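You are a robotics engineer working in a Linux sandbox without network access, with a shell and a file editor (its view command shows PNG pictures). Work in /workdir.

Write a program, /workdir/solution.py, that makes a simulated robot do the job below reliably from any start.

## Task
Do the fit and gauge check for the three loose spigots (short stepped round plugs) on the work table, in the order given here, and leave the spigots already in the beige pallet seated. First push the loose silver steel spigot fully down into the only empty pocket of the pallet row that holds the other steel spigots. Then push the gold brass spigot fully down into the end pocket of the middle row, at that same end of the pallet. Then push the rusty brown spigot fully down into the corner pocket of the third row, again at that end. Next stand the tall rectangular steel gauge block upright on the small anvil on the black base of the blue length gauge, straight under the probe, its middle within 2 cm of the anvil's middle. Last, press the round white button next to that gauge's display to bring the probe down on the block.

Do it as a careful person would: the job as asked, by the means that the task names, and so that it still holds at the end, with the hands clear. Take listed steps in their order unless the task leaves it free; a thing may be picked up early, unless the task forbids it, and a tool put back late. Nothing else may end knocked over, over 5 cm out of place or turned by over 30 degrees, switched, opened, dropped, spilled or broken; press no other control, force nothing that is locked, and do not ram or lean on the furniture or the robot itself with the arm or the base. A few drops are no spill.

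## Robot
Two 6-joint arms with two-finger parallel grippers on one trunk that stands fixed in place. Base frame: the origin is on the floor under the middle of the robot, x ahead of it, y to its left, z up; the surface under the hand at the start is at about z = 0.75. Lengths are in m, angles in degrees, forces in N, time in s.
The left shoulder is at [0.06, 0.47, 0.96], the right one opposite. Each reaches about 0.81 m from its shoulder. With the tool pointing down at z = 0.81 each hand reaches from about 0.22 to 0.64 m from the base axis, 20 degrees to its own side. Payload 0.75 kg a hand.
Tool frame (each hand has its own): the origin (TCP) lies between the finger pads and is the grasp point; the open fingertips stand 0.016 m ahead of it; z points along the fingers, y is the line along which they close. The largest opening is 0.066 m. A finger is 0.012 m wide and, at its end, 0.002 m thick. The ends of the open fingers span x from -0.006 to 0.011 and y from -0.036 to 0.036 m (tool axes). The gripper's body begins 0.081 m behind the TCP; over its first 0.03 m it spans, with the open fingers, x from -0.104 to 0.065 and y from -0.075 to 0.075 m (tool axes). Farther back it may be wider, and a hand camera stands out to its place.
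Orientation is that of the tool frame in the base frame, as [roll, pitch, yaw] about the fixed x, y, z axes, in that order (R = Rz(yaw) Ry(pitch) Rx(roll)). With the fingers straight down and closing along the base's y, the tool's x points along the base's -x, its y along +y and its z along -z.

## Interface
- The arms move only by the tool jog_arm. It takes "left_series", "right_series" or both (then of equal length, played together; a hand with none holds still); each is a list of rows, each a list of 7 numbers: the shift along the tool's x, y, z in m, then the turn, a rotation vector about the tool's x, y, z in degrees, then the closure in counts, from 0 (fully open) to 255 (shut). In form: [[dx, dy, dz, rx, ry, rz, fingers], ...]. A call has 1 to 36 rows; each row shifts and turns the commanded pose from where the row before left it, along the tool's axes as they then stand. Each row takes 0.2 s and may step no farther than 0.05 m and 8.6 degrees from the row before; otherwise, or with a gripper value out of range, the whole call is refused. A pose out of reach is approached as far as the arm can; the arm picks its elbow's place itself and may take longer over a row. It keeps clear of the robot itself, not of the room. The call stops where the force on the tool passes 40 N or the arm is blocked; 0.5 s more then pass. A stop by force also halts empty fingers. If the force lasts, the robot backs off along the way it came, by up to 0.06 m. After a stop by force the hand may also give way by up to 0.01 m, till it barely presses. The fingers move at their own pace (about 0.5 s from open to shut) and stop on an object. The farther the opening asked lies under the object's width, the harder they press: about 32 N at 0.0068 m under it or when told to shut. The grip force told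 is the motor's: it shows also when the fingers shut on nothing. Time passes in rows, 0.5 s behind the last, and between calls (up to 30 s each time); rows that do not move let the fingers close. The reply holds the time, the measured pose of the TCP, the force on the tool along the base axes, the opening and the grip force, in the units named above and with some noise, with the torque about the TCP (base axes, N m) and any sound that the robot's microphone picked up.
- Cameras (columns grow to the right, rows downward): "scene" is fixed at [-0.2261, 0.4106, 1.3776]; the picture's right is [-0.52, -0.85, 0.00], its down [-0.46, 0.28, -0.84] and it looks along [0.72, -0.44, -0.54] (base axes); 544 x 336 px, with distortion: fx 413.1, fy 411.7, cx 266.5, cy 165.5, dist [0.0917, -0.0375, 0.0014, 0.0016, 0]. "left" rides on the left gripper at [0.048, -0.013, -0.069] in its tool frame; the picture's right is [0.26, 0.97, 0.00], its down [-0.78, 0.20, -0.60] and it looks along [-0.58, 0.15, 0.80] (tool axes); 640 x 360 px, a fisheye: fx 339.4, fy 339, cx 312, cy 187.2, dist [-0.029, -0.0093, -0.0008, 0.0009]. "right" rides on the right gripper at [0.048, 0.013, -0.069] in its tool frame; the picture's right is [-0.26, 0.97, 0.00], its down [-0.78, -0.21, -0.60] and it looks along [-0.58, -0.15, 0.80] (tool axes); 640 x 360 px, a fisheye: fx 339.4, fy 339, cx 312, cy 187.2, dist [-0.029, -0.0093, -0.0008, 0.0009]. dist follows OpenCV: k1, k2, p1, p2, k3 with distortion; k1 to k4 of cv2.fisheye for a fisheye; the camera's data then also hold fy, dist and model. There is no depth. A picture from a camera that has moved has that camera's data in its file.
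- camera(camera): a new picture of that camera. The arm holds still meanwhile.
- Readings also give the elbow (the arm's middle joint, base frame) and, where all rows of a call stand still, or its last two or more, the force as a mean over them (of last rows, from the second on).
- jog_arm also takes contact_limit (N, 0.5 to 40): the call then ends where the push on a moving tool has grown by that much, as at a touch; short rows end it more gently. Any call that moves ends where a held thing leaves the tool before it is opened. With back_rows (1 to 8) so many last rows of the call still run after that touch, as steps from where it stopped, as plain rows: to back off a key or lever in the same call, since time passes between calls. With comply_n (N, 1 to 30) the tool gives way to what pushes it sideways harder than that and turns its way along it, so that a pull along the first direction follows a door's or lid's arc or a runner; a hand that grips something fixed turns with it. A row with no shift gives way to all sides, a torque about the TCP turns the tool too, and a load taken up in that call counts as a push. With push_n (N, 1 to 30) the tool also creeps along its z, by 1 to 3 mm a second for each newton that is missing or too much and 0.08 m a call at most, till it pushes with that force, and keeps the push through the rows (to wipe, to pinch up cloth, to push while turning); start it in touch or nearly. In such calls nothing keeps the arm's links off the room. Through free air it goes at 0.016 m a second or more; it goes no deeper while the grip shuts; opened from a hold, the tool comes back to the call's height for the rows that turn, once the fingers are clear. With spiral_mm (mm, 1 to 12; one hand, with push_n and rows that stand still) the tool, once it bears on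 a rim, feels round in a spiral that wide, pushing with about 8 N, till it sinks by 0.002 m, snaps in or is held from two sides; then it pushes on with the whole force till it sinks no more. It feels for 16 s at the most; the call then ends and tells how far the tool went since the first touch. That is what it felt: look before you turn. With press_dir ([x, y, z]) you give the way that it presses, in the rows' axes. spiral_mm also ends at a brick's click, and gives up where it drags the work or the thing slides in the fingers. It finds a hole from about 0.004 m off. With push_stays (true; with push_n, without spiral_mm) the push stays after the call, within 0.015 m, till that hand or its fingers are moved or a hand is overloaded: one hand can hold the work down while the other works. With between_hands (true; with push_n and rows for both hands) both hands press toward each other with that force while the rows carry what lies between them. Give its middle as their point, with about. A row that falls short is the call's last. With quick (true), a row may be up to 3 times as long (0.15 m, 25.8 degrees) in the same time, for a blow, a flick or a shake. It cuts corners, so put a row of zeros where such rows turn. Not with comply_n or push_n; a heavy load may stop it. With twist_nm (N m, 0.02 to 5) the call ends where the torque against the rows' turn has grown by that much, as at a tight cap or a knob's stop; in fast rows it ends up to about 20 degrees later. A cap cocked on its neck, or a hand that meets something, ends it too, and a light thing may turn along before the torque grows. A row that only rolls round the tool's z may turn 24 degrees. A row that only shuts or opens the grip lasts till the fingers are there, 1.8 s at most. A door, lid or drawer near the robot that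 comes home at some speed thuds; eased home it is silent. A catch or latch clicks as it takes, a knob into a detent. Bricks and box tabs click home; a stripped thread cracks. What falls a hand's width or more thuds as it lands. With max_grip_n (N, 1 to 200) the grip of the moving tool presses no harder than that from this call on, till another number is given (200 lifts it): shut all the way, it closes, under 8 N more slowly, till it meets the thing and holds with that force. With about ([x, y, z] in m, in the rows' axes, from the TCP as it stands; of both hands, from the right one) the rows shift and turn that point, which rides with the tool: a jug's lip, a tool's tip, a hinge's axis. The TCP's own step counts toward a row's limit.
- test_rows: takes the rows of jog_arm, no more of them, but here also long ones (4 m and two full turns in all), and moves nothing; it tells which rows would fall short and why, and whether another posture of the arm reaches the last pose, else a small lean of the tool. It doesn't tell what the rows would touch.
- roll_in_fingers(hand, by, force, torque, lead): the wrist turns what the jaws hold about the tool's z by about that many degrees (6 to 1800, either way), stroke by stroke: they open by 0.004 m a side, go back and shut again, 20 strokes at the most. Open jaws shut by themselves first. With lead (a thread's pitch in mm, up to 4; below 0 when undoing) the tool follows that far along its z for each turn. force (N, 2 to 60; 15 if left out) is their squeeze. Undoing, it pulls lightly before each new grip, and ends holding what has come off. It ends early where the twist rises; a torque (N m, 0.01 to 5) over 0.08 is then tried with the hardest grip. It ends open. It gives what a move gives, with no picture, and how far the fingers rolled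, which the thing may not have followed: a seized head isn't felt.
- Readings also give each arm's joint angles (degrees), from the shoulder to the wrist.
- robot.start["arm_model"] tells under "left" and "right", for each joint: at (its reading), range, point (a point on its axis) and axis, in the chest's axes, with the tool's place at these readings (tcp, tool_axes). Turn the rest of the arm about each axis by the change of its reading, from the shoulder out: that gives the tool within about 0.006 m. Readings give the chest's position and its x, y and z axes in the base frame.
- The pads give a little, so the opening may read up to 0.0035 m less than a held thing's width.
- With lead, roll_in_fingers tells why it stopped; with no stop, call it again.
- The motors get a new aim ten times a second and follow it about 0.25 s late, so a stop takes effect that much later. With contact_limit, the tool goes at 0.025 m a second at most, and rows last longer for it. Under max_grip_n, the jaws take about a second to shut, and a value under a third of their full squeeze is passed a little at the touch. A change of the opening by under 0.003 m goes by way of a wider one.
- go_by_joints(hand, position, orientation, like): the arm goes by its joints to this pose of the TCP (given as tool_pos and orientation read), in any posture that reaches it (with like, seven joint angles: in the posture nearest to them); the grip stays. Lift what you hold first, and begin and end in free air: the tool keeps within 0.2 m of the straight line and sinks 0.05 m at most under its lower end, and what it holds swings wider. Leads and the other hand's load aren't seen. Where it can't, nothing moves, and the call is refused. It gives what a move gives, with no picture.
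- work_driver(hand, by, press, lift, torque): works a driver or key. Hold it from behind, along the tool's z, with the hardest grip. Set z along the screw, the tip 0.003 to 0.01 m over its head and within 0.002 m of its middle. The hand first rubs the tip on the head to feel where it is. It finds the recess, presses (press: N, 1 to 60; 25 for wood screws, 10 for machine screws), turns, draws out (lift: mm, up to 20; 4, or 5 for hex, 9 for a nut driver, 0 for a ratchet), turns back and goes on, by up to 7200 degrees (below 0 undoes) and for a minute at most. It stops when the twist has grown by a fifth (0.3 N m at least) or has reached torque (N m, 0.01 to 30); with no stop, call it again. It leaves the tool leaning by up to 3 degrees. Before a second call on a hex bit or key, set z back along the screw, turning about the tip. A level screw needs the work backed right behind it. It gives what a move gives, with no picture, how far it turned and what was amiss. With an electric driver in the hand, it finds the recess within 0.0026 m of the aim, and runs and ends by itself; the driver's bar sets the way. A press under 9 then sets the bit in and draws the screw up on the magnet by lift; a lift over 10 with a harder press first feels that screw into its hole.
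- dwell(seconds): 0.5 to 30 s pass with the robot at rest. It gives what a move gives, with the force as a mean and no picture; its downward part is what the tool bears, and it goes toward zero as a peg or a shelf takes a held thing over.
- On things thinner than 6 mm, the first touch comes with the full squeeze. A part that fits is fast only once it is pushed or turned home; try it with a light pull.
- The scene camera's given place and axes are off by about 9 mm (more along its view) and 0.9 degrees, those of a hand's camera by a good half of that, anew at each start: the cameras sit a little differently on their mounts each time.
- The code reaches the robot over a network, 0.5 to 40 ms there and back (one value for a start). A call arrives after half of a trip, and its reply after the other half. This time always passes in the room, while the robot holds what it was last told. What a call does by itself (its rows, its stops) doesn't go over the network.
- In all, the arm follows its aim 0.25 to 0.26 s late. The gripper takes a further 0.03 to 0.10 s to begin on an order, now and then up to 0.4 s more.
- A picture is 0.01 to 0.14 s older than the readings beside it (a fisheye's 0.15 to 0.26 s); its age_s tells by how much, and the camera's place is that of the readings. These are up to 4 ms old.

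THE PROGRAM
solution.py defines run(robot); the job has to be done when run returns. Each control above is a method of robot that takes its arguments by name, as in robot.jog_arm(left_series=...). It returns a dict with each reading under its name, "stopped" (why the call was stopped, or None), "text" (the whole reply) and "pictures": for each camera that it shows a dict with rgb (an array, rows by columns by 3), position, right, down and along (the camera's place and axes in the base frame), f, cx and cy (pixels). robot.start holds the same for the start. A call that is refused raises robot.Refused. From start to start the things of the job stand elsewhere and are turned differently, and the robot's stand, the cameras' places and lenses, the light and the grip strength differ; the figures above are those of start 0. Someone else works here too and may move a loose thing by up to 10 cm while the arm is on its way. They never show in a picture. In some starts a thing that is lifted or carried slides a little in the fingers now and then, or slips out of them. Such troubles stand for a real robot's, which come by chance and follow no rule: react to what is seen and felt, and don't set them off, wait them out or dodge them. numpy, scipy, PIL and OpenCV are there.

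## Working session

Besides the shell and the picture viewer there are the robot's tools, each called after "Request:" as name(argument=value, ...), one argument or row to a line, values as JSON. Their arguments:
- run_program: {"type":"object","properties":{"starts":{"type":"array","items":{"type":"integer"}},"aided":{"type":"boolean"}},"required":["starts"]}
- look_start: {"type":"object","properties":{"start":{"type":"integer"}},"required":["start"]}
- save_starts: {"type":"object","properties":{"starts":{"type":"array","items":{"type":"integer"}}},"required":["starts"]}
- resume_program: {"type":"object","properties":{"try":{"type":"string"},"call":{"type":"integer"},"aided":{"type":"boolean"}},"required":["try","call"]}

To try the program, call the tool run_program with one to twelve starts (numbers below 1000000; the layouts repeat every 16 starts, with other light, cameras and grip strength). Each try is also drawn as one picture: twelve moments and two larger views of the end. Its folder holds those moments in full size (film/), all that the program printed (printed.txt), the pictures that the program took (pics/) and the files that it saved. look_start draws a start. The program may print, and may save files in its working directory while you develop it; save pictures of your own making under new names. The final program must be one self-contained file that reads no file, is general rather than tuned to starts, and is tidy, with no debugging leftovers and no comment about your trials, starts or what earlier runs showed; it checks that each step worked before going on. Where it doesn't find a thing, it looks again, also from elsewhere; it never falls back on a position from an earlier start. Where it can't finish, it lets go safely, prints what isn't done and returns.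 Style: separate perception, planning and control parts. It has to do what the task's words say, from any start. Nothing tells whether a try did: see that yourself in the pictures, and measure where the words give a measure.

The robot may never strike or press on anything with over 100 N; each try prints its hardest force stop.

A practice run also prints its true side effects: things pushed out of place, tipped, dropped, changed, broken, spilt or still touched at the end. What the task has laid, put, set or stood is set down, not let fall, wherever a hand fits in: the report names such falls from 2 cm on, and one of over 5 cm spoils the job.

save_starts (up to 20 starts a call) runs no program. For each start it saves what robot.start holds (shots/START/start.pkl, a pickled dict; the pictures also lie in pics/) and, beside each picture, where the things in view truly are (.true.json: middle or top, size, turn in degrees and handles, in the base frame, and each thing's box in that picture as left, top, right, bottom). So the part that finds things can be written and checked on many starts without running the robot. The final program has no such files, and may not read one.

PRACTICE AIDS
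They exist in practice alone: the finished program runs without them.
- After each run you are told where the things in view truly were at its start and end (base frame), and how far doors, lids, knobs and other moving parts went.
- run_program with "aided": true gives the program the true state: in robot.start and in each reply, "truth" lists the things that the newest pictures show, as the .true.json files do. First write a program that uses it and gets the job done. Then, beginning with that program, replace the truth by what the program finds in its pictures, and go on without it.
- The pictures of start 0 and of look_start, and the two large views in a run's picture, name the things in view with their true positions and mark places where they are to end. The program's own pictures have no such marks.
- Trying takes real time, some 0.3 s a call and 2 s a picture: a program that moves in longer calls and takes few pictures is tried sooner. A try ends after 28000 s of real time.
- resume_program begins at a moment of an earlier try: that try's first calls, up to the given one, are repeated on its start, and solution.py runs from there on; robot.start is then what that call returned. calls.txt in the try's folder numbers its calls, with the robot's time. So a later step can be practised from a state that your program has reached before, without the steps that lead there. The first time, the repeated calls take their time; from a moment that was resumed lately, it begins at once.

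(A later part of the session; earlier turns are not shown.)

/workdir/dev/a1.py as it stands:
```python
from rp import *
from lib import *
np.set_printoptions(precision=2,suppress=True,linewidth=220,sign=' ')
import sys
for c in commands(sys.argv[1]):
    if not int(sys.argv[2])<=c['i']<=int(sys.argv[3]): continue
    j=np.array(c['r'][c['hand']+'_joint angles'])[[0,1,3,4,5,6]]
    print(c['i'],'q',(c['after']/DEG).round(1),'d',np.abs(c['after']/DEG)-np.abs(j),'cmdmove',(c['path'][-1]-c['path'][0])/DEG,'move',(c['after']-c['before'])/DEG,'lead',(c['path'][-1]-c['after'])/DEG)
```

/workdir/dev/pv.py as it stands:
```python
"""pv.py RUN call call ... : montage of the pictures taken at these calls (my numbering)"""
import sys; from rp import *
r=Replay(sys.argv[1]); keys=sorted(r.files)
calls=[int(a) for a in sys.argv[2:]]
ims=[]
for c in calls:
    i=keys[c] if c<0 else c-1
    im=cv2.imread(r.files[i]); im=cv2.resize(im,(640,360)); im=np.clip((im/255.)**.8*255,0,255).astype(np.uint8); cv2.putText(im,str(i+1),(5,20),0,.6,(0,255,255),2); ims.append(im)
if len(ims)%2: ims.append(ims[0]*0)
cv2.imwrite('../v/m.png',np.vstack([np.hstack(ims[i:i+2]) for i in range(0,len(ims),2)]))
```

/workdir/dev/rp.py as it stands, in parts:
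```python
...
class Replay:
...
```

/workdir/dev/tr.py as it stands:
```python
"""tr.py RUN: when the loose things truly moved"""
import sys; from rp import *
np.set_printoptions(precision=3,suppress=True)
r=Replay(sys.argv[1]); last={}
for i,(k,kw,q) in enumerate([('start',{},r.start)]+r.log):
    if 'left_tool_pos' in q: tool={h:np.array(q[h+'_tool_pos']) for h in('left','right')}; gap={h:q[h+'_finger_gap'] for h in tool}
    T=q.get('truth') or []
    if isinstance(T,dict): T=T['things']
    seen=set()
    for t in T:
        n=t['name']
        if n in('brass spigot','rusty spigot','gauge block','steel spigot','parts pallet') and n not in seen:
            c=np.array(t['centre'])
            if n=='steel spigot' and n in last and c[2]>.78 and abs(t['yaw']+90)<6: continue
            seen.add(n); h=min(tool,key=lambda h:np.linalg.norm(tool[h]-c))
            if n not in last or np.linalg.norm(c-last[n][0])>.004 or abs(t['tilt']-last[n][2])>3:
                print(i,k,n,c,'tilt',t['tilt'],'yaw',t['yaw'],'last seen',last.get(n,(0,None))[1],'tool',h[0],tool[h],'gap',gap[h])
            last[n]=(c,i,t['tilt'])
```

```bash
cd /workdir && for s in 6 8; do echo == $s; awk '/choose_grasp .*gauge block/{p=1} p' runs/010_start$s/printed.txt | head -75 | cut -c1-170 | sed 's/np.float64//g; s/array//g'; done
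```

```text
== 6
  choose_grasp ('gauge block', 'right', (4.36), True)
    [147] drive l n=30 head [ 1 -1  1  1  1 -1] err [ 0.    0.17 -0.13  0.06  0.26 -0.29] mm [-0.2  0.2  0.1] F [11.0, -2.6, 5.4]
    [149] drive r n=30 head [ 1  1  1 -1 -1 -1] err [ 0.12 -0.39  0.44 -0.32  0.48 -0.21] mm [-1.  -1.9  2.3] F [0.6, -0.5, 5.0]
  [150 right]
  note_parts {'gauge': (0.66, 0.443, -0.251)}
  inspect [-0.2 -0.4  0.2]
    [151] drive r n=6 head [-1  1  1  0  0  0] err [0.05 0.   0.03 0.14 0.13 0.16] mm [-0.5 -0.4 -0.1] F [-0.4, -1.2, 3.8]
  [152 right]
  inspect [ 0.4 -0.5 -0.1]
    [153] drive r n=4 head [ 0  1 -1  0  0  0] err [-0.03 -0.    0.09  0.07  0.1  -0.18] mm [-0.3 -1.  -0.2] F [-6.3, -8.0, 5.9]
  [154 right]
  inspect [ 0.  -0.3 -0.2]
    [156] drive r n=4 head [ 0 -1  1  0  0  0] err [-0.01 -0.73  0.34  0.04  0.32 -0.16] mm [-0.  -1.4  4.6] F [8.7, 9.7, -14.3]
  [157 right]
  fit_held ('0.84 0.72', ([-0.3, -0.4,  0.1, -0.3,  0.4, -0.3]))
  held_foot (([-249.5,  -59.8,   -9.5]), (2.3))
    [158] drive r n=22 head [ 1  1 -1  1  1 -1] err [ 0.1   0.51  0.   -0.05  0.24  0.42] mm [-1.5 -0.4 -6.3] F [-16.2, -12.4, 3.2]
  [159 right]
  fit_held ('0.85 0.71', ([-0.4,  0.1,  0.3, -0.1,  0.2, -0.2]))
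  held_foot (([ 1.8,  0.1, 16.8]), (0.7))
    [160] drive r n=5 head [ 0  1 -1  0  0  0] err [ 0.07 -0.11  0.28 -0.06 -0.33 -0.12] mm [-1.   1.2 -0.3] F [-16.9, -10.1, 3.1]
  [161 right]
  fit_held ('0.86 0.73', ([ 0.3, -0.1, -0.1, -0.1, -0.3,  0. ]))
  held_foot (([ 1. , -1. ,  7.2]), (0.2))
    [162] drive r n=3 head [ 1  1 -1  0  0  0] err [-0.11  0.27 -0.03  1.09 -0.12 -1.06] mm [-0.8 -0.5 -4. ] F [-3.4, -2.5, 2.8]
    [163] drive r n=4 head [ 0  1 -1  0  0  0] err [ 0.04  0.16 -0.1   0.23  0.23  0.05] mm [-0.4 -0.2 -1.7] F [-11.4, -8.5, 2.8]
  bear_down (3.0, [-16.4, -10.5, 11.0], ([ 0.6994, -0.1869,  0.813 ]))
  [165 right]
  fit_held ('0.87 0.73', ([-0.1, -0. , -0. , -0. ,  0.1, -0. ]))
  held_foot (([2.6, 1.1, 1.2]), (0.7))
  lower (np.True_, (([2.6, 1.1, 1.2]), (0.7)))
    [166] drive r n=1 head [0 0 0 0 0 0] err [ 0.08  0.06  0.14 -1.23 -0.06  1.4 ] mm [ 0.   0.1 -0.4] F [-0.8, -1.1, 0.8]
    [168] drive r n=7 head [ 1 -1  1  0  0  0] err [ 0.02  0.05 -0.46 -0.3   0.12 -0.02] mm [2.  0.9 2.7] F [15.9, 9.7, -8.4]
  [169 right]
  confirm (False, '0.24 0.73', ([ 1.7,  1.4, -1.1]))
    [172] drive r n=35 head [ 1  1 -1 -1  1  1] err [-0.11 -0.46 -0.87  0.43 -0.14  0.23] mm [ 5.5  1.3 11.2] F [-17.0, -6.2, 0.4]
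  [173 right]
  confirm (False, '0.32 1.00', ([ 5.2,  2.9, -4.6]))
    [175] drive r n=1 head [-1 -1 -1  1 -1  1] err [0.13 0.13 0.15 0.28 0.01 0.09] mm [-1.5  1.6 -2.1] F [0.5, 0.6, -6.3]
  [176 right]
  confirm (False, '0.34 1.00', ([ 4.9,  2.8, -4.7]))
the gauge block doesn't stand where it was put
SETBACK
  [177 right]
    [179] drive r n=2 head [ 1 -1  1  1 -1 -1] err [ 0.05  0.02 -0.21 -0.1   0.18 -0.01] mm [0.2 0.7 0.8] F [20.9, 4.8, -4.1]
  [180 right]
  note_parts {}
    [182] drive r n=12 head [ 1 -1  1 -1  1 -1] err [-0.02 -0.17  0.53 -0.27 -0.56 -0.07] mm [-0.3 -1.3 -1.1] F [13.3, 7.9, -4.3]
  [183 right]
  note_parts {}
    [185] drive r n=12 head [ 1  1 -1  1  1 -1] err [ 0.17  0.01  0.11 -0.38  0.49  0.01] mm [-1.8 -1.4 -0.7] F [-13.6, -14.3, 0.1]
  [186 right]
  note_parts {}
    [188] drive r n=20 head [-1 -1  1 -1 -1  1] err [-0.02  0.03 -0.02  0.09 -0.36  0.05] mm [ 1.3  0.4 -0.1] F [13.4, 3.7, -3.6]
  [189 right]
  note_parts {}
    [191] drive r n=23 head [ 1  1 -1  1 -1  1] err [-0.2  -0.12  0.17  0.33 -0.04 -0.19] mm [ 0.9 -1.   0.5] F [-7.9, -11.0, 2.3]
  [192 right]
  note_parts {}
    [194] drive r n=24 head [-1 -1  1 -1  0 -1] err [ 0.35  0.17 -0.34 -0.16  0.39  0.26] mm [-0.5  1.5  0.5] F [8.1, 8.7, -3.7]
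  [195 right]
  note_parts {}
    [197] drive r n=12 head [ 1  1 -1 -1  1 -1] err [ 0.07 -0.26  0.21  0.26 -0.22 -0.51] mm [-1.2  0.6  1. ] F [-5.9, -10.3, 0.3]
  [198 right]
  note_parts {}
    [200] drive r n=22 head [-1 -1  1  0 -1  1] err [-0.85  0.11 -0.08  0.53  0.6  -0.6 ] mm [-1.1 -2.6 -0.2] F [9.6, 5.4, -1.9]
  [201 right]
  note_parts {}
    [203] drive r n=17 head [-1  1 -1  1  1 -1] err [ 0.24  0.15 -0.17  0.03  0.07  0.06] mm [ 0.9  1.5 -0.2] F [-11.5, 3.0, -0.2]
  [204 right]
  note_parts {}
    [207] drive r n=35 head [ 1  1 -1  0  1  0] err [ 0.01 -0.13  0.27 -0.08 -0.   -0.51] mm [-0.1 -0.9 -0.1] F [-9.8, -24.1, -1.6]
  [208 right]
  note_parts {}
    [210] drive r n=9 head [-1  1  1 -1 -1  1] err [ 0.07 -0.01  0.41  0.19 -0.65  0.36] mm [-1.4  0.7 -1.6] F [1.6, 4.0, 5.8]
== 8
  choose_grasp ('gauge block', 'right', (4.5), True)
    [136] drive r n=17 head [ 1 -1  1 -1  1 -1] err [ 0.31  0.09  0.04 -0.75 -0.01  0.39] mm [0.3 1.8 0.7] F [9.0, 10.6, -7.9]
  [137 right]
  note_parts {'gauge': (0.63, 0.455, -0.204)}
  inspect [ 0.  -0.8  1.6]
    [138] drive r n=6 head [1 1 1 0 0 0] err [ 0.05 -0.26 -0.43  0.76  0.2   0.02] mm [-0.2  2.   2.4] F [-2.8, -3.5, 3.8]
    [139] drive r n=1 head [ 1 -1  0  0  0  0] err [ 0.08  0.16  0.06 -0.19 -0.05  0.26] mm [-0.3  0.2 -1.2] F [2.4, 3.5, -8.8]
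  [140 right]
  inspect [ 0.8 -1.4  0.4]
    [141] drive r n=4 head [ 0  1 -1  0  0  0] err [-0.03  0.17  0.11 -0.07 -0.09 -0.15] mm [-0.4 -0.9 -1.7] F [-7.6, -10.1, 6.1]
    [142] drive r n=1 head [-1  1  1  0  0  0] err [ 0.24  0.14 -0.12  0.13  0.26  0.15] mm [-1.4  1.1 -0.4] F [1.7, 2.5, 4.9]
    [143] drive r n=1 head [1 0 1 0 0 0] err [-0.08 -0.03 -0.03  0.03 -0.11 -0.21] mm [ 0.5 -0.   0. ] F [6.3, 8.6, -3.7]
  [144 right]
  inspect [ 0.4 -1.5  0.9]
    [146] drive r n=4 head [ 0 -1  1  0  0  0] err [ 0.02 -0.08  0.65 -0.43  0.08  0.28] mm [-1.3 -2.8 -0.8] F [10.8, 13.0, -15.5]
  [147 right]
  fit_held ('0.88 0.64', ([-0.3,  0.3, -0.1, -0.2,  0.6, -1. ]))
  held_foot (([-244.5,  -69.5,   -3.2]), (2.4))
    [148] drive r n=23 head [ 1  1 -1 -1  1 -1] err [-0.13  0.22  0.28  0.46  0.24 -0.07] mm [-1.5 -2.5 -5.7] F [-23.0, -17.9, 1.9]
  [149 right]
  fit_held ('0.90 0.64', ([ 0.2,  0.2,  0.1,  0. , -0.1, -0.1]))
  held_foot (([ 1.6,  2.6, 16. ]), (0.7))
    [150] drive r n=1 head [-1 -1  1 -1 -1  1] err [-0.1   0.07  0.13  0.38  0.11  0.19] mm [-0.6 -1.4 -2.5] F [27.3, 18.1, -13.3]
    [151] drive r n=3 head [0 1 0 0 0 0] err [-0.1  -0.21  0.02  0.11  0.22 -0.05] mm [ 0.5 -1.4  2. ] F [-20.7, -12.9, 2.1]
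  [152 right]
  fit_held ('0.90 0.64', ([-0. , -0.1, -0. , -0.1,  0. ,  0.1]))
  held_foot (([-0.6,  1.5,  5. ]), (0.5))
    [153] drive r n=2 head [-1  1 -1  0  0  0] err [-0.12 -0.22  1.09 -0.77 -0.61  0.72] mm [-1.1 -2.4 -3.5] F [-17.8, -12.1, 1.3]
    [154] drive r n=4 head [-1  1  1  0  0  0] err [ 0.11  0.33  0.23  0.36  0.48 -0.4 ] mm [-3.  -0.7 -6.8] F [1.2, 1.3, 1.0]
  lower (False, (([3.4, 1.2, 7. ]), (0.8)))
the right arm stopped (stopped in row 4 (right hand): the force on the tool passed its limit at 40 N (the readings are from after the stop); the commanded pose is now the
SETBACK
  [156 right]
not done: the right arm stopped (stopped in row 5 (right hand): the force on the tool passed its limit at 40 N (the readings are from after the stop); the commanded pose 
Traceback (most recent call last):
  File "solution.py", line 1798, in run
    _run(rec)
    ~~~~^^^^^
  File "solution.py", line 1720, in run
    Job(robot).run()
    ~~~~~~~~~~~~~~^^
  File "solution.py", line 1716, in run
    self.park()
    ~~~~~~~~~^^
  File "solution.py", line 1369, in park
    self.travel(parked(self.arm.hand))
    ~~~~~~~~~~~^^^^^^^^^^^^^^^^^^^^^^^
  File "solution.py", line 1360, in travel
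    self.arm.follow(legs)
    ~~~~~~~~~~~~~~~^^^^^^
  File "solution.py", line 1289, in follow
    self.drive([self.world.readings_for(self.hand, tool) for leg in legs for tool in leg])
    ~~~~~~~~~~^^^^^^^^^^^^^^^^^^^^^^^^^^^^^^^^^^^^^^^^^^^^^^^^^^^^^^^^^^^^^^^^^^^^^^^^^^^^
  File "solution.py", line 1754, in _drive2
    _drive(self, targets, *a, **k)
    ~~~~~~^^^^^^^^^^^^^^^^^^^^^^^^
  File "solution.py", line 1279, in drive
    self.play([forward(self.hand, command) for command in commands[1:]])
    ~~~~~~~~~^^^^^^^^^^^^^^^^^^^^^^^^^^^^^^^^^^^^^^^^^^^^^^^^^^^^^^^^^^^
  File "solution.py", line 1268, in play
    self.call(self.robot.jog_arm, **{self.hand + "_series": rows[first:first + 36]})
    ~~~~~~~~~^^^^^^^^^^^^^^^^^^^^^^^^^^^^^^^^^^^^^^^^^^^^^^^^^^^^^^^^^^^^^^^^^^^^^^^
  File "solution.py", line 1236, in call
    raise Setback(f"the {self.hand} arm stopped ({trouble})")
<run_path>.Setback: the right arm stopped (stopped in row 4 (right hand): the force on the tool passed its limit at 40 N (the readings are from after the stop); the comma

calls 159 cpu 31 wall 644
```

```bash
cd /workdir && awk '/choose_grasp .*gauge block/{p=1} p' runs/010_start7/printed.txt | head -28 | cut -c1-170 | sed 's/np.float64//g; s/array//g'; for s in 1 4 5 6 7 8; do echo == $s; grep -E "choose_|lower|confirm|^[a-zA-Z]" runs/010_start$s/printed.txt | head -32| cut -c1-260 | sed 's/np.float64//g; s/array//g'; done
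```

```text
  choose_grasp ('gauge block', 'right', (4.32), True)
    [126] drive r n=13 head [-1 -1  1 -1  1  1] err [-0.05  0.28 -0.1  -0.17  0.04  0.01] mm [ 0.5 -0.6 -1.1] F [12.2, 9.3, -7.2]
  [127 right]
  note_parts {'gauge': (0.71, 0.301, -0.321)}
  inspect [ 6.   2.2 -0.6]
    [128] drive r n=6 head [-1  1  1  0  0  0] err [ 0.1   0.07 -0.04  0.23  0.8   0.07] mm [-2.2 -0.1  1.7] F [1.8, 0.5, 4.0]
    [129] drive r n=1 head [ 1 -1  1  0  0  0] err [ 0.12 -0.32  0.37  0.   -0.06 -0.11] mm [-1.4 -0.3  1. ] F [12.0, 7.7, -8.3]
    [130] drive r n=1 head [ 1 -1  1  0  0  0] err [-0.03  0.05  0.06 -0.01 -0.06 -0.1 ] mm [-0.1 -0.4 -0.5] F [11.6, 7.8, -8.7]
  [131 right]
  inspect [ 5.7  2.5 -0.3]
    [132] drive r n=4 head [ 0  1 -1  0  0  0] err [ 0.01  0.19 -0.54 -0.09  0.19 -0.07] mm [ 2.   1.3 -0. ] F [-8.9, -6.4, 5.3]
    [133] drive r n=1 head [-1  1 -1  0  0  0] err [-0.02 -0.3   0.47  0.09 -0.2   0.05] mm [-1.4 -0.8  0.6] F [-11.7, -7.9, 5.5]
    [134] drive r n=1 head [ 1 -1  1  0  0  0] err [-0.01  0.04 -0.11 -0.01  0.04 -0.08] mm [ 0.4  0.2 -0. ] F [11.2, 7.8, -9.4]
  [135 right]
  inspect [ 5.1  2.3 -0.5]
    [137] drive r n=4 head [ 0 -1  1  0  0  0] err [ 0.03  0.17 -0.07 -0.01  0.13  0.21] mm [-0.3 -0.1 -0.5] F [12.3, 9.5, -12.6]
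  [138 right]
  fit_held ('0.72 0.74', ([-0.3, -0.2,  0. , -0.3, -0.4, -0. ]))
  held_foot (([-348.5,  -35. ,   -5. ]), (4.3))
there is no free way for the gauge block
SETBACK
  [139 right]
    [140] drive r n=2 head [ 0 -1  1  0  0  0] err [ 0.03 -0.24  0.2  -0.03 -0.06  0.11] mm [-0.4 -0.3  0.8] F [12.4, 8.0, -12.2]
  [141 right]
  fit_held ('0.72 0.74', ([ 0.1,  0.1,  0. ,  0. , -0. ,  0.2]))
  held_foot (([-347.7,  -34.1,    4.3]), (5.5))
there is no free way for the gauge block
SETBACK
== 1
  choose_pockets ({'steel spigot': (0, 0), 'brass spigot': (1, 0), 'rusty spigot': (2, 0)}, {(0, 1): [0.6200000047683716, 0.8500000238418579], (0, 2): [0.8100000023841858, 0.7900000214576721, 0.8999999761581421], (0, 3): [0.8999999761581421, 0.8899999856948853
  choose_grasp ('steel spigot', 'right', (0.93), True)
  lower (np.True_, (([0.1, 0.3, 0.9]), (2.2)))
  confirm (True, '0.65 1.00', ([0.7, 0.6, 1.2]))
  choose_grasp ('brass spigot', 'right', (0.46), True)
  lower (np.True_, (([-0.2,  0.7,  0.6]), (2.2)))
  confirm (True, '0.75 1.00', ([1.1, 2.9, 0.8]))
  choose_grasp ('rusty spigot', 'right', (1.14), True)
  lower (False, (([ 1.1,  1.8, 18.6]), (2.7)))
  lower (np.True_, (([0.8, 0.9, 1.5]), (1.0)))
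  confirm (True, '0.70 0.86', ([0.3, 0.3, 3. ]))
  choose_grasp ('gauge block', 'right', (0.02), False)
  lower (np.True_, (([-1.4, -1.2, -0.1]), (1.7)))
  confirm (True, '0.70 1.00', ([-1.5, -1.5,  1. ]))
  choose_grasp ('gauge block', 'right', (3.77), True)
  lower (np.True_, (([1.5, 0.7, 0.5]), (1.1)))
  confirm (True, '0.64 0.56', ([2. , 0.8, 1.8]))
calls 190 cpu 40 wall 814
== 4
  choose_pockets ({'steel spigot': (0, 0), 'brass spigot': (1, 0), 'rusty spigot': (2, 0)}, {(0, 0): [0.23999999463558197], (0, 1): [0.550000011920929, 0.8700000047683716], (0, 2): [0.7400000095367432, 0.9300000071525574], (0, 3): [0.9900000095367432, 0.990000
  choose_grasp ('steel spigot', 'right', (0.93), True)
  lower (np.True_, (([0.6, 2.9, 1.3]), (2.0)))
  confirm (True, '0.63 1.00', ([1.5, 2.6, 2.1]))
  choose_grasp ('brass spigot', 'right', (0.43), True)
  lower (np.True_, (([-0.9, -2.1,  0.5]), (1.7)))
  confirm (True, '0.81 1.00', ([-0.5, -1.1,  1.2]))
  choose_grasp ('rusty spigot', 'right', (0.88), True)
  lower (np.True_, (([1.2, 1.3, 1.6]), (1.8)))
  confirm (True, '0.64 1.00', ([1.6, 0.5, 2.1]))
  choose_grasp ('gauge block', 'right', (3.82), True)
  lower (np.True_, (([2.3, 0.3, 1. ]), (1.1)))
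  confirm (True, '0.56 0.74', ([0.3, 1.3, 4. ]))
calls 149 cpu 29 wall 683
== 5
  choose_pockets ({'steel spigot': (0, 0), 'brass spigot': (1, 0), 'rusty spigot': (2, 0)}, {(0, 0): [0.3400000035762787, 0.3199999928474426], (0, 1): [1.190000057220459, 1.159999966621399, 1.149999976158142], (0, 2): [1.1799999475479126, 1.3300000429153442, 1
  choose_grasp ('steel spigot', 'right', (0.48), True)
  lower (np.True_, (([1.5, 3.1, 0.8]), (2.0)))
  confirm (True, '0.67 1.00', ([2.8, 2.7, 0.7]))
  choose_grasp ('brass spigot', 'right', (0.43), True)
the right arm stopped (stopped in row 15 (right hand): the held thing left the tool; the commanded pose is now the measured one)
SETBACK
the brass spigot isn't in the fingers
  choose_grasp ('brass spigot', 'right', (0.71), True)
  lower (False, (([-0.7, -1.8, 14.1]), (0.7)))
  lower (np.True_, (([ 0.4, -0.2,  1.3]), (1.2)))
  confirm (True, '0.75 1.00', ([0.5, 0.2, 2.3]))
  choose_grasp ('rusty spigot', 'right', (0.46), True)
the rusty spigot isn't in the fingers
SETBACK
  choose_grasp ('rusty spigot', 'right', (0.46), True)
  lower (np.True_, (([ 1.2, -0.8,  0.6]), (3.4)))
  confirm (True, '0.71 1.00', ([1.3, 0.2, 3.4]))
  choose_grasp ('gauge block', 'right', (3.96), True)
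  lower (np.True_, (([ 1.5,  0.1, -0.1]), (1.0)))
  confirm (True, '0.76 0.78', ([2.4, 2.5, 1.2]))
calls 190 cpu 33 wall 753
== 6
  choose_pockets ({'steel spigot': (0, 0), 'brass spigot': (1, 0), 'rusty spigot': (2, 0)}, {(0, 0): [0.029999999329447746], (0, 1): [0.5, 0.8999999761581421], (0, 2): [0.9200000166893005, 0.75, 1.1100000143051147], (0, 3): [1.1699999570846558, 1.0], (0, 4): [
  choose_grasp ('steel spigot', 'right', (1.49), True)
  lower (np.True_, (([1.6, 3.3, 0.7]), (0.5)))
  confirm (True, '0.70 1.00', ([1.5, 2.2, 1.5]))
  choose_grasp ('brass spigot', 'right', (1.63), True)
  lower (np.True_, (([2.2, 1.3, 1.6]), (1.8)))
  confirm (True, '0.74 1.00', ([1.1, 1.6, 1.3]))
  choose_grasp ('rusty spigot', 'left', (2.18), True)
the rusty spigot isn't where it was
SETBACK
  choose_grasp ('rusty spigot', 'left', (1.61), True)
the rusty spigot isn't where it was
SETBACK
  choose_grasp ('rusty spigot', 'left', (1.61), True)
  lower (False, (([-2.5,  2.9, 10.3]), (1.0)))
  lower (np.True_, (([ 2.4, -2. ,  1.7]), (0.8)))
  confirm (True, '0.70 1.00', ([ 1.9, -1.6,  2.4]))
  choose_grasp ('gauge block', 'right', (4.36), True)
  lower (np.True_, (([2.6, 1.1, 1.2]), (0.7)))
  confirm (False, '0.24 0.73', ([ 1.7,  1.4, -1.1]))
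  confirm (False, '0.32 1.00', ([ 5.2,  2.9, -4.6]))
  confirm (False, '0.34 1.00', ([ 4.9,  2.8, -4.7]))
the gauge block doesn't stand where it was put
SETBACK
the gauge block wasn't found
SETBACK
the gauge block wasn't found
SETBACK
the gauge block wasn't found
SETBACK
the gauge block wasn't found
SETBACK
== 7
  choose_pockets ({'steel spigot': (0, 0), 'brass spigot': (1, 0), 'rusty spigot': (2, 0)}, {(0, 0): [0.17000000178813934], (0, 1): [0.6200000047683716, 0.8999999761581421], (0, 2): [0.8600000143051147, 0.8100000023841858, 0.9200000166893005], (0, 3): [1.00999
  choose_grasp ('steel spigot', 'right', (0.93), True)
  lower (np.True_, (([0.3, 0.7, 1.9]), (1.7)))
  confirm (True, '0.74 1.00', ([0.7, 1.3, 2.1]))
  choose_grasp ('brass spigot', 'right', (0.44), True)
  lower (False, (([ 0.6,  1.8, 16.1]), (2.6)))
  lower (False, (([-1.5, -1.1, 13.9]), (3.2)))
  lower (False, (([-2.4, -1.3, 12.1]), (1.9)))
  lower (np.True_, (([1.1, 0.9, 0.5]), (2.4)))
  confirm (True, '0.76 0.88', ([-0. ,  1. ,  3.9]))
  choose_grasp ('rusty spigot', 'right', (1.44), True)
  lower (np.True_, (([1.7, 1.1, 1.2]), (1.9)))
  confirm (True, '0.68 1.00', ([1.5, 1.1, 1.5]))
  choose_grasp ('gauge block', 'right', (4.32), True)
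there is no free way for the gauge block
SETBACK
there is no free way for the gauge block
SETBACK
there is no free way for the gauge block
SETBACK
there is no free way for the gauge block
SETBACK
there is no free way for the gauge block
SETBACK
there is no free way for the gauge block
SETBACK
there is no free way for the gauge block
SETBACK
there is no free way for the gauge block
SETBACK
there is no free way for the gauge block
SETBACK
== 8
  choose_pockets ({'steel spigot': (0, 0), 'brass spigot': (1, 0), 'rusty spigot': (2, 0)}, {(0, 0): [0.10000000149011612], (0, 1): [0.6299999952316284, 0.8600000143051147], (0, 2): [0.8399999737739563, 0.8600000143051147, 1.2000000476837158], (0, 3): [1.04999
  choose_grasp ('steel spigot', 'right', (0.94), True)
the steel spigot isn't in the fingers
SETBACK
  choose_grasp ('steel spigot', 'right', (0.44), True)
  lower (False, (([ 1.7,  2.2, 17.5]), (1.6)))
  lower (np.True_, (([-0.3,  1.5,  1.9]), (1.1)))
  confirm (True, '0.69 1.00', ([-0. ,  2.4,  1.6]))
  choose_grasp ('brass spigot', 'right', (0.67), True)
  lower (np.True_, (([1.3, 1.7, 1. ]), (1.3)))
  confirm (True, '0.72 1.00', ([0.8, 1.2, 3.1]))
  choose_grasp ('rusty spigot', 'right', (1.71), True)
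  lower (np.True_, (([2.2, 0.4, 1.4]), (1.1)))
  confirm (True, '0.69 1.00', ([2.2, 1.3, 1.1]))
  choose_grasp ('gauge block', 'right', (4.5), True)
  lower (False, (([3.4, 1.2, 7. ]), (0.8)))
the right arm stopped (stopped in row 4 (right hand): the force on the tool passed its limit at 40 N (the readings are from after the stop); the commanded pose is now the measured one)
SETBACK
not done: the right arm stopped (stopped in row 5 (right hand): the force on the tool passed its limit at 40 N (the readings are from after the stop); the commanded pose is now the measured one) ['steel spigot', 'brass spigot', 'rusty spigot']
Traceback (most recent call last):
calls 159 cpu 31 wall 644
```

```bash
cd /workdir/dev && for k in 010_start5 010_start8 010_start6; do echo $k; python tr.py $k | cut -c1-130 | head -60; done; python pv.py 010_start6 165 169 173 176; cp ../v/m.png ../v/m1.png; python pv.py 010_start8 149 152 156 147
```

```text
010_start5
0 start steel spigot [ 0.442 -0.316  0.765] tilt 0 yaw 64.0 last seen None tool r [ 0.378 -0.406  1.074] gap 0.0659
0 start brass spigot [ 0.321 -0.319  0.765] tilt 0 yaw 70.0 last seen None tool r [ 0.378 -0.406  1.074] gap 0.0659
0 start rusty spigot [ 0.29  -0.434  0.765] tilt 0 yaw -176.0 last seen None tool r [ 0.378 -0.406  1.074] gap 0.0659
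0 start gauge block [ 0.47  -0.392  0.775] tilt 0 yaw 153.0 last seen None tool r [ 0.378 -0.406  1.074] gap 0.0659
7 jog_arm parts pallet [ 0.38  -0.024  0.765] tilt 0 yaw -91.0 last seen None tool r [ 0.265 -0.127  0.982] gap 0.0659
41 jog_arm steel spigot [ 0.448 -0.315  0.795] tilt 3 yaw 64.0 last seen 40 tool r [ 0.447 -0.313  0.809] gap 0.0292
43 jog_arm steel spigot [ 0.277 -0.164  0.807] tilt 2 yaw 56.0 last seen 42 tool r [ 0.279 -0.164  0.821] gap 0.0292
45 jog_arm steel spigot [ 0.277 -0.165  0.802] tilt 3 yaw 56.0 last seen 44 tool r [ 0.279 -0.165  0.816] gap 0.0292
47 jog_arm steel spigot [ 0.277 -0.164  0.797] tilt 3 yaw 56.0 last seen 46 tool r [ 0.28  -0.164  0.811] gap 0.0292
48 jog_arm steel spigot [ 0.279 -0.162  0.784] tilt 4 yaw 56.0 last seen 47 tool r [ 0.281 -0.161  0.798] gap 0.0292
49 jog_arm steel spigot [ 0.279 -0.163  0.783] tilt 0 yaw 56.0 last seen 48 tool r [ 0.281 -0.161  0.797] gap 0.0292
64 jog_arm brass spigot [ 0.323 -0.316  0.795] tilt 5 yaw 70.0 last seen 63 tool r [ 0.325 -0.316  0.807] gap 0.0292
66 jog_arm brass spigot [ 0.319 -0.246  0.765] tilt 0 yaw 156.0 last seen 65 tool r [ 0.343 -0.187  0.827] gap 0.0
85 jog_arm brass spigot [ 0.322 -0.246  0.795] tilt 4 yaw 155.0 last seen 84 tool r [ 0.322 -0.247  0.809] gap 0.0292
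87 jog_arm brass spigot [ 0.347 -0.167  0.804] tilt 4 yaw 133.0 last seen 86 tool r [ 0.348 -0.167  0.82 ] gap 0.0292
92 jog_arm brass spigot [ 0.345 -0.17   0.797] tilt 1 yaw 132.0 last seen 91 tool r [ 0.346 -0.171  0.814] gap 0.0292
93 jog_arm brass spigot [ 0.346 -0.169  0.808] tilt 2 yaw 132.0 last seen 92 tool r [ 0.347 -0.171  0.825] gap 0.0292
95 jog_arm brass spigot [ 0.346 -0.167  0.803] tilt 2 yaw 133.0 last seen 94 tool r [ 0.347 -0.168  0.82 ] gap 0.0292
97 jog_arm brass spigot [ 0.345 -0.167  0.797] tilt 1 yaw 133.0 last seen 96 tool r [ 0.346 -0.168  0.814] gap 0.0292
98 jog_arm brass spigot [ 0.346 -0.167  0.783] tilt 0 yaw 133.0 last seen 97 tool r [ 0.347 -0.168  0.799] gap 0.0292
115 jog_arm rusty spigot [ 0.298 -0.436  0.765] tilt 0 yaw -167.0 last seen 114 tool r [ 0.293 -0.432  0.809] gap 0.0
132 jog_arm rusty spigot [ 0.298 -0.435  0.794] tilt 6 yaw -167.0 last seen 131 tool r [ 0.298 -0.436  0.806] gap 0.0292
134 jog_arm rusty spigot [ 0.44  -0.171  0.808] tilt 2 yaw -161.0 last seen 133 tool r [ 0.44  -0.173  0.821] gap 0.0292
136 jog_arm rusty spigot [ 0.44  -0.168  0.8  ] tilt 1 yaw -161.0 last seen 135 tool r [ 0.441 -0.17   0.814] gap 0.0292
139 jog_arm rusty spigot [ 0.442 -0.169  0.784] tilt 2 yaw -161.0 last seen 138 tool r [ 0.443 -0.171  0.796] gap 0.0292
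158 jog_arm gauge block [ 0.471 -0.39   0.806] tilt 3 yaw 153.0 last seen 157 tool r [ 0.465 -0.392  0.818] gap 0.0295
160 jog_arm gauge block [ 0.647 -0.286  0.824] tilt 1 yaw 168.0 last seen 159 tool r [ 0.64  -0.291  0.834] gap 0.0295
162 jog_arm gauge block [ 0.648 -0.285  0.817] tilt 1 yaw 168.0 last seen 161 tool r [ 0.641 -0.29   0.827] gap 0.0295
010_start8
0 start steel spigot [ 0.418 -0.129  0.765] tilt 0 yaw -130.0 last seen None tool l [0.347 0.07  1.003] gap 0.066
0 start brass spigot [ 0.333 -0.099  0.765] tilt 0 yaw -83.0 last seen None tool l [0.347 0.07  1.003] gap 0.066
0 start rusty spigot [ 0.328 -0.206  0.765] tilt 0 yaw 161.0 last seen None tool r [ 0.332 -0.254  1.055] gap 0.066
0 start gauge block [ 0.449 -0.206  0.775] tilt 0 yaw -37.0 last seen None tool r [ 0.332 -0.254  1.055] gap 0.066
0 start parts pallet [0.433 0.133 0.765] tilt 0 yaw -90.0 last seen None tool l [0.347 0.07  1.003] gap 0.066
45 jog_arm steel spigot [ 0.425 -0.125  0.765] tilt 0 yaw -127.0 last seen 44 tool r [ 0.424 -0.129  0.815] gap 0.0
60 jog_arm steel spigot [ 0.426 -0.125  0.796] tilt 2 yaw -132.0 last seen 59 tool r [ 0.429 -0.128  0.812] gap 0.0293
62 jog_arm steel spigot [ 0.333 -0.011  0.804] tilt 3 yaw -134.0 last seen 61 tool r [ 0.337 -0.015  0.822] gap 0.0293
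65 jog_arm steel spigot [ 0.331 -0.013  0.797] tilt 2 yaw -134.0 last seen 64 tool r [ 0.336 -0.018  0.815] gap 0.0293
67 jog_arm steel spigot [ 0.333 -0.008  0.799] tilt 3 yaw -134.0 last seen 66 tool r [ 0.338 -0.013  0.817] gap 0.0293
68 jog_arm steel spigot [ 0.332 -0.009  0.808] tilt 3 yaw -134.0 last seen 67 tool r [ 0.337 -0.014  0.825] gap 0.0293
70 jog_arm steel spigot [ 0.332 -0.013  0.807] tilt 0 yaw -134.0 last seen 69 tool r [ 0.336 -0.018  0.824] gap 0.0293
71 jog_arm steel spigot [ 0.331 -0.01   0.802] tilt 0 yaw -134.0 last seen 70 tool r [ 0.335 -0.014  0.819] gap 0.0293
74 jog_arm steel spigot [ 0.331 -0.009  0.783] tilt 1 yaw -134.0 last seen 73 tool r [ 0.336 -0.013  0.801] gap 0.0293
92 jog_arm brass spigot [ 0.334 -0.098  0.796] tilt 3 yaw -83.0 last seen 91 tool r [ 0.338 -0.104  0.811] gap 0.0293
94 jog_arm brass spigot [ 0.4   -0.011  0.808] tilt 3 yaw -91.0 last seen 93 tool r [ 0.405 -0.016  0.825] gap 0.0293
97 jog_arm brass spigot [ 0.399 -0.011  0.803] tilt 3 yaw -91.0 last seen 96 tool r [ 0.403 -0.018  0.818] gap 0.0293
99 jog_arm brass spigot [ 0.4   -0.011  0.797] tilt 2 yaw -91.0 last seen 98 tool r [ 0.404 -0.018  0.813] gap 0.0293
100 jog_arm brass spigot [ 0.4   -0.01   0.784] tilt 2 yaw -91.0 last seen 99 tool r [ 0.405 -0.017  0.799] gap 0.0293
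119 jog_arm rusty spigot [ 0.33  -0.207  0.795] tilt 3 yaw 161.0 last seen 118 tool r [ 0.333 -0.21   0.812] gap 0.0294
121 jog_arm rusty spigot [ 0.494 -0.013  0.806] tilt 2 yaw 121.0 last seen 120 tool r [ 0.497 -0.021  0.822] gap 0.0293
123 jog_arm rusty spigot [ 0.492 -0.012  0.801] tilt 2 yaw 122.0 last seen 122 tool r [ 0.496 -0.021  0.817] gap 0.0293
124 jog_arm rusty spigot [ 0.493 -0.012  0.805] tilt 2 yaw 122.0 last seen 123 tool r [ 0.497 -0.021  0.821] gap 0.0293
125 jog_arm rusty spigot [ 0.494 -0.011  0.801] tilt 2 yaw 122.0 last seen 124 tool r [ 0.498 -0.02   0.817] gap 0.0293
127 jog_arm rusty spigot [ 0.494 -0.011  0.797] tilt 2 yaw 122.0 last seen 126 tool r [ 0.498 -0.02   0.814] gap 0.0293
128 jog_arm rusty spigot [ 0.495 -0.012  0.783] tilt 1 yaw 122.0 last seen 127 tool r [ 0.5   -0.021  0.8  ] gap 0.0293
146 jog_arm gauge block [ 0.45  -0.204  0.806] tilt 3 yaw -37.0 last seen 145 tool r [ 0.446 -0.214  0.816] gap 0.0298
148 jog_arm gauge block [ 0.697 -0.131  0.827] tilt 1 yaw 7.0 last seen 147 tool r [ 0.695 -0.15   0.832] gap 0.0298
151 jog_arm gauge block [ 0.695 -0.132  0.816] tilt 1 yaw 7.0 last seen 150 tool r [ 0.693 -0.151  0.822] gap 0.0298
155 jog_arm gauge block [ 0.695 -0.135  0.81 ] tilt 1 yaw 7.0 last seen 154 tool r [ 0.693 -0.153  0.816] gap 0.0298
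159 jog_arm gauge block [ 0.692 -0.15   0.811] tilt 3 yaw 3.0 last seen 158 tool r [ 0.69  -0.168  0.817] gap 0.0298
010_start6
0 start steel spigot [ 0.477 -0.063  0.765] tilt 0 yaw -87.0 last seen None tool r [ 0.351 -0.227  1.048] gap 0.066
0 start brass spigot [ 0.387 -0.093  0.765] tilt 0 yaw 9.0 last seen None tool r [ 0.351 -0.227  1.048] gap 0.066
0 start rusty spigot [ 0.318 -0.126  0.765] tilt 0 yaw -173.0 last seen None tool r [ 0.351 -0.227  1.048] gap 0.066
0 start gauge block [ 0.445 -0.249  0.775] tilt 0 yaw -116.0 last seen None tool r [ 0.351 -0.227  1.048] gap 0.066
0 start parts pallet [0.435 0.215 0.765] tilt 0 yaw -90.0 last seen None tool l [0.285 0.056 1.043] gap 0.066
56 jog_arm steel spigot [0.336 0.075 0.811] tilt 2 yaw -80.0 last seen 53 tool r [0.333 0.08  0.825] gap 0.029
58 jog_arm steel spigot [0.335 0.071 0.806] tilt 1 yaw -80.0 last seen 57 tool r [0.33  0.076 0.82 ] gap 0.029
59 jog_arm steel spigot [0.335 0.071 0.802] tilt 1 yaw -81.0 last seen 58 tool r [0.331 0.075 0.816] gap 0.029
61 jog_arm steel spigot [0.335 0.07  0.797] tilt 0 yaw -81.0 last seen 60 tool r [0.33  0.074 0.811] gap 0.029
62 jog_arm steel spigot [0.336 0.072 0.783] tilt 0 yaw -81.0 last seen 61 tool r [0.332 0.077 0.797] gap 0.029
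80 jog_arm brass spigot [ 0.389 -0.093  0.795] tilt 3 yaw 9.0 last seen 79 tool r [ 0.38  -0.085  0.81 ] gap 0.029
82 jog_arm brass spigot [0.405 0.07  0.809] tilt 2 yaw 35.0 last seen 81 tool r [0.398 0.076 0.823] gap 0.029
84 jog_arm brass spigot [0.405 0.07  0.801] tilt 1 yaw 35.0 last seen 83 tool r [0.398 0.075 0.815] gap 0.029
87 jog_arm brass spigot [0.405 0.07  0.783] tilt 1 yaw 36.0 last seen 86 tool r [0.398 0.076 0.798] gap 0.029
127 jog_arm rusty spigot [ 0.32  -0.127  0.797] tilt 2 yaw -170.0 last seen 126 tool l [ 0.319 -0.122  0.806] gap 0.029
129 jog_arm rusty spigot [0.493 0.074 0.803] tilt 1 yaw -158.0 last seen 128 tool l [0.491 0.078 0.815] gap 0.029
131 jog_arm rusty spigot [0.499 0.069 0.807] tilt 3 yaw -158.0 last seen 130 tool l [0.497 0.073 0.819] gap 0.029
132 jog_arm rusty spigot [0.5   0.069 0.802] tilt 3 yaw -158.0 last seen 131 tool l [0.497 0.073 0.815] gap 0.029
134 jog_arm rusty spigot [0.494 0.073 0.792] tilt 1 yaw -158.0 last seen 133 tool l [0.492 0.077 0.804] gap 0.029
135 jog_arm rusty spigot [0.496 0.071 0.805] tilt 2 yaw -158.0 last seen 134 tool l [0.493 0.074 0.817] gap 0.029
137 jog_arm rusty spigot [0.496 0.07  0.801] tilt 2 yaw -158.0 last seen 136 tool l [0.493 0.074 0.814] gap 0.029
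139 jog_arm rusty spigot [0.499 0.069 0.795] tilt 2 yaw -158.0 last seen 138 tool l [0.496 0.073 0.808] gap 0.029
140 jog_arm rusty spigot [0.498 0.07  0.783] tilt 1 yaw -158.0 last seen 139 tool l [0.496 0.074 0.796] gap 0.029
156 jog_arm gauge block [ 0.446 -0.247  0.8  ] tilt 3 yaw -116.0 last seen 155 tool r [ 0.431 -0.228  0.81 ] gap 0.0348
158 jog_arm gauge block [ 0.697 -0.186  0.825] tilt 1 yaw -86.0 last seen 157 tool r [ 0.68  -0.172  0.838] gap 0.0348
160 jog_arm gauge block [ 0.697 -0.188  0.816] tilt 1 yaw -86.0 last seen 159 tool r [ 0.68  -0.173  0.829] gap 0.0348
163 jog_arm gauge block [ 0.696 -0.186  0.81 ] tilt 0 yaw -86.0 last seen 162 tool r [ 0.679 -0.171  0.823] gap 0.0348
```

View /workdir/v/m1.png

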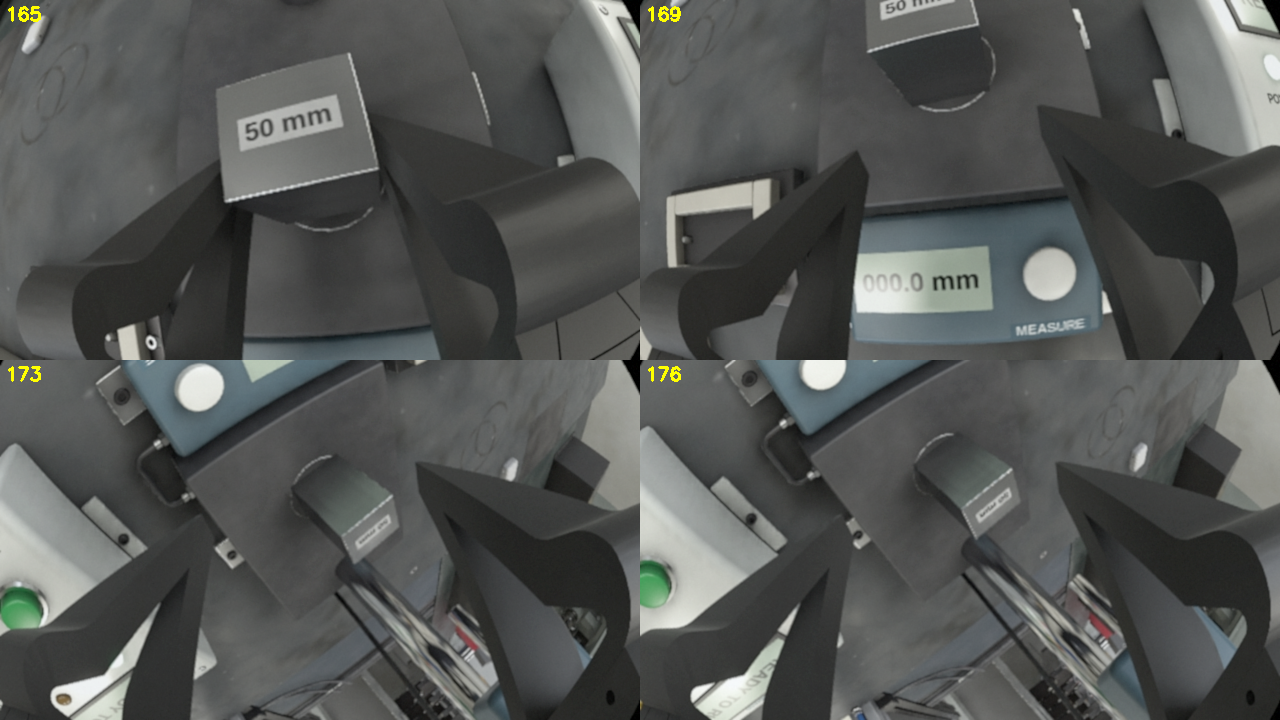

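View /workdir/runs/010_start8/film.png

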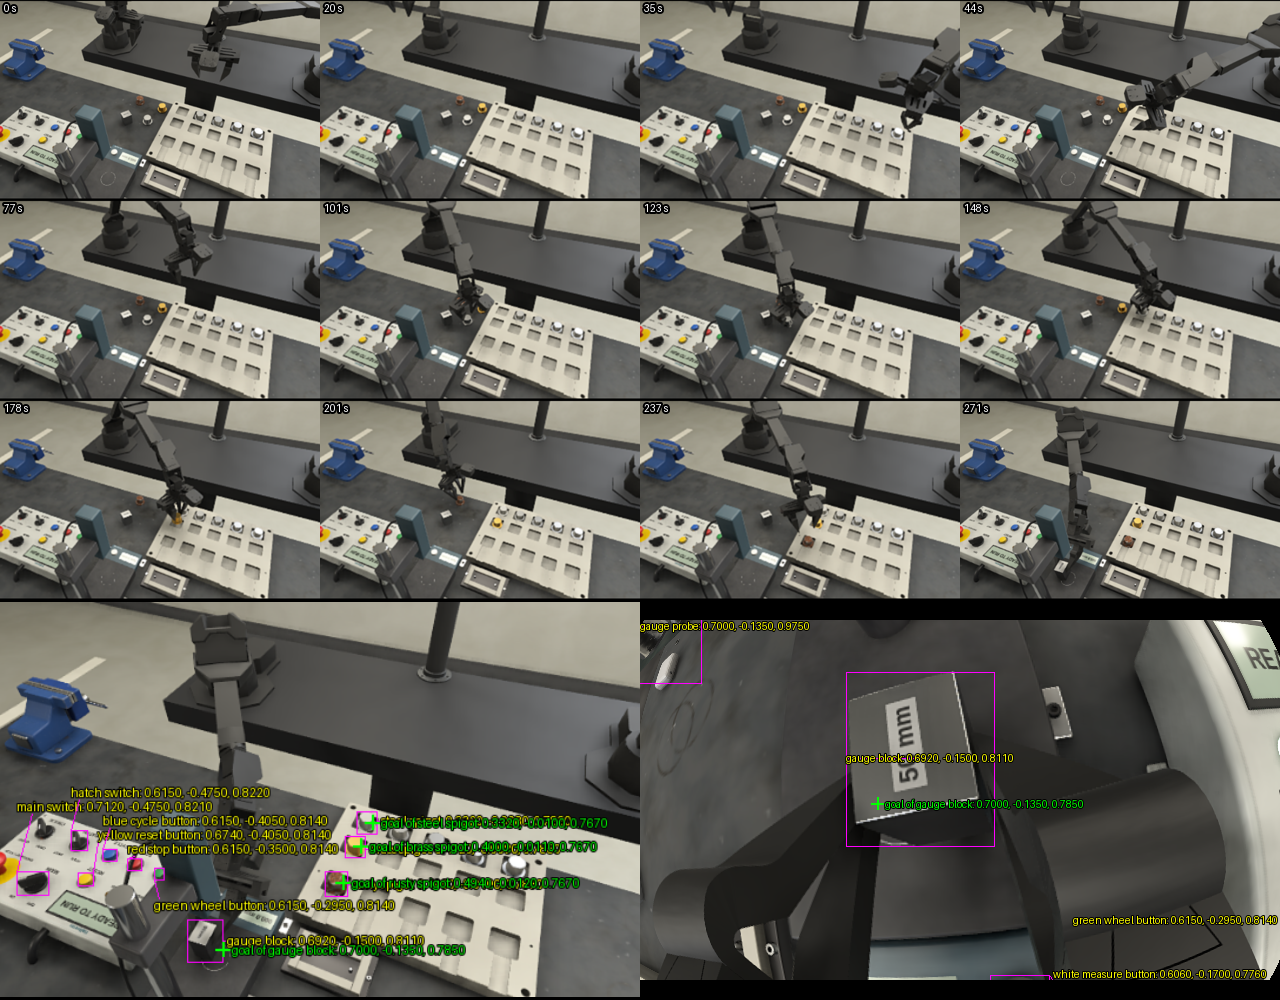

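```bash
cd /workdir/dev && python a1.py 010_start8 146 159 | sed 's/ d \[[^]]*\]//' | cut -c1-200; python - <<'E'
from rp import *
import lib as L
np.set_printoptions(precision=2,suppress=True,linewidth=200)
r=Replay('010_start8')
for i in range(152,159):
    k,kw,q=r.log[i]
    if k!='camera': print(i+1,k,len(kw.get('right_series',[])),q['right_ft_force'],q.get('right_mean force'),q['stopped'],[ (a,q[a]) for a in q if 'back' in a or 'gave' in a])
# friction force survey
for k in ('010_start1','010_start4','010_start5','010_start6','010_start7','010_start8','009_start0','009_start2','009_start3','009_start12'):
    r=Replay(k); out=[]
    for i,(n,kw,q) in enumerate(r.log[:260]):
        if n=='jog_arm':
            h=[a for a in kw if a.endswith('series')][0].split('_')[0]
            out.append((round(np.linalg.norm(q[h+'_ft_force'])),i+1,round(q[h+'_joint angles'][3])))
    print(k,sorted(out)[::-1][:5],'min elbow',min(o[2] for o in out))
E
```

```text
146 q [ 52.8  38.   97.3 -57.8  63.8 -53.7] cmdmove [-0.06 -6.8   2.07  0.    0.    0.  ] move [-0.02 -4.83  1.68  0.43 -0.08 -0.28] lead [ 0.04 -3.22  0.15 -0.52  0.11  0.25]
148 q [  32.2   59.9   48.2  -38.3   32.7 -129.8] cmdmove [-20.66  24.11 -50.2   19.41 -31.28 -76.23] move [-20.6   21.89 -49.11  19.56 -31.02 -76.05] lead [-0.02 -1.   -0.94 -0.67 -0.15  0.07]
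150 q [  32.1   59.8   49.2  -39.6   32.  -128.4] cmdmove [-0.15 -3.21  1.87 -0.94 -1.17  1.32] move [-0.02 -0.1   1.   -1.31 -0.74  1.34] lead [-0.16 -4.11 -0.06 -0.3  -0.58  0.05]
151 q [  32.2   60.5   49.2  -39.7   31.8 -128.4] cmdmove [ 0.01  3.54 -0.43  0.   -0.    0.  ] move [ 0.04  0.65 -0.01 -0.11 -0.22  0.05] lead [-0.19 -1.21 -0.48 -0.19 -0.36 -0.  ]
153 q [  32.2   60.9   48.   -38.9   32.4 -129.1] cmdmove [-0.1   0.23 -0.58  0.   -0.    0.  ] move [-0.01  0.45 -1.21  0.77  0.61 -0.72] lead [-0.28 -1.43  0.16 -0.96 -0.97  0.72]
154 q [  32.    61.    47.9  -39.3   31.9 -128.7] cmdmove [-0.1   0.39  0.    0.    0.    0.  ] move [-0.21  0.06 -0.01 -0.36 -0.48  0.4 ] lead [-0.16 -1.11  0.17 -0.6  -0.49  0.31]
155 q [  32.    60.8   49.3  -39.6   31.6 -128.2] cmdmove [ 0.21 -4.15  1.29  0.   -0.    0.  ] move [ 0.   -0.12  1.37 -0.32 -0.33  0.46] lead [ 0.04 -5.13  0.09 -0.28 -0.16 -0.15]
157 q [  31.9   60.7   49.4  -39.2   31.8 -128.7] cmdmove [-0.13 -5.35  0.7   0.04 -0.01 -0.01] move [-0.1  -0.14  0.12  0.43  0.22 -0.45] lead [  0.01 -10.35   0.67  -0.66  -0.38   0.29]
159 q [  31.2   59.3   51.4  -38.9   33.2 -125.3] cmdmove [-27.14 -73.55  52.1   34.87  55.45 101.81] move [-0.61 -1.49  2.09  0.12  1.32  3.84] lead [-26.67 -74.88  50.09  34.25  53.7   98.47]
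153 jog_arm 5 [-17.8, -12.1, 1.3] [-18.2, -11.85, 1.76] None []
154 jog_arm 7 [1.2, 1.3, 1.0] [1.13, 1.54, 1.95] None []
155 jog_arm 4 [-2.2, -2.3, -1.0] [30.1, 20.78, -16.18] stopped in row 4 (right hand): the force on the tool passed its limit at 40 N (the readings are from after the stop); the commanded pose is now the measured one []
157 jog_arm 6 [7.3, 4.2, -0.4] None stopped in row 5 (right hand): the force on the tool passed its limit at 40 N (the readings are from after the stop); the commanded pose is now the measured one []
158 go_by_joints 0 [8.0, 5.9, -6.9] None None []
159 jog_arm 36 [-20.0, -12.9, 2.6] None stopped in row 4 (right hand): the force on the tool passed its limit at 40 N (the readings are from after the stop); the commanded pose is now the measured one []
010_start1 [(36, 109, 41), (34, 104, 43), (33, 106, 41), (31, 115, 51), (31, 111, 53)] min elbow 36
010_start4 [(31, 27, 44), (30, 110, 58), (30, 33, 48), (29, 112, 59), (29, 18, 55)] min elbow 44
010_start5 [(26, 9, 55), (23, 140, 82), (23, 49, 108), (22, 178, 83), (22, 99, 103)] min elbow 55
010_start6 [(32, 256, 54), (30, 127, 57), (30, 26, 55), (29, 124, 55), (28, 258, 54)] min elbow 44
010_start7 [(32, 32, 44), (29, 90, 64), (29, 79, 59), (28, 86, 64), (27, 74, 60)] min elbow 44
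010_start8 [(35, 150, 49), (34, 123, 52), (31, 121, 45), (29, 148, 48), (29, 135, 57)] min elbow 45
009_start0 [(32, 161, 59), (30, 165, 58), (29, 160, 58), (29, 130, 76), (28, 162, 58)] min elbow 56
009_start2 [(33, 138, 57), (31, 210, 55), (31, 208, 54), (31, 192, 53), (31, 52, 60)] min elbow 47
009_start3 [(27, 22, 50), (25, 189, 79), (25, 143, 71), (24, 131, 67), (24, 29, 60)] min elbow 36
009_start12 [(26, 185, 84), (24, 160, 89), (22, 130, 103), (22, 98, 89), (22, 51, 118)] min elbow 56
```

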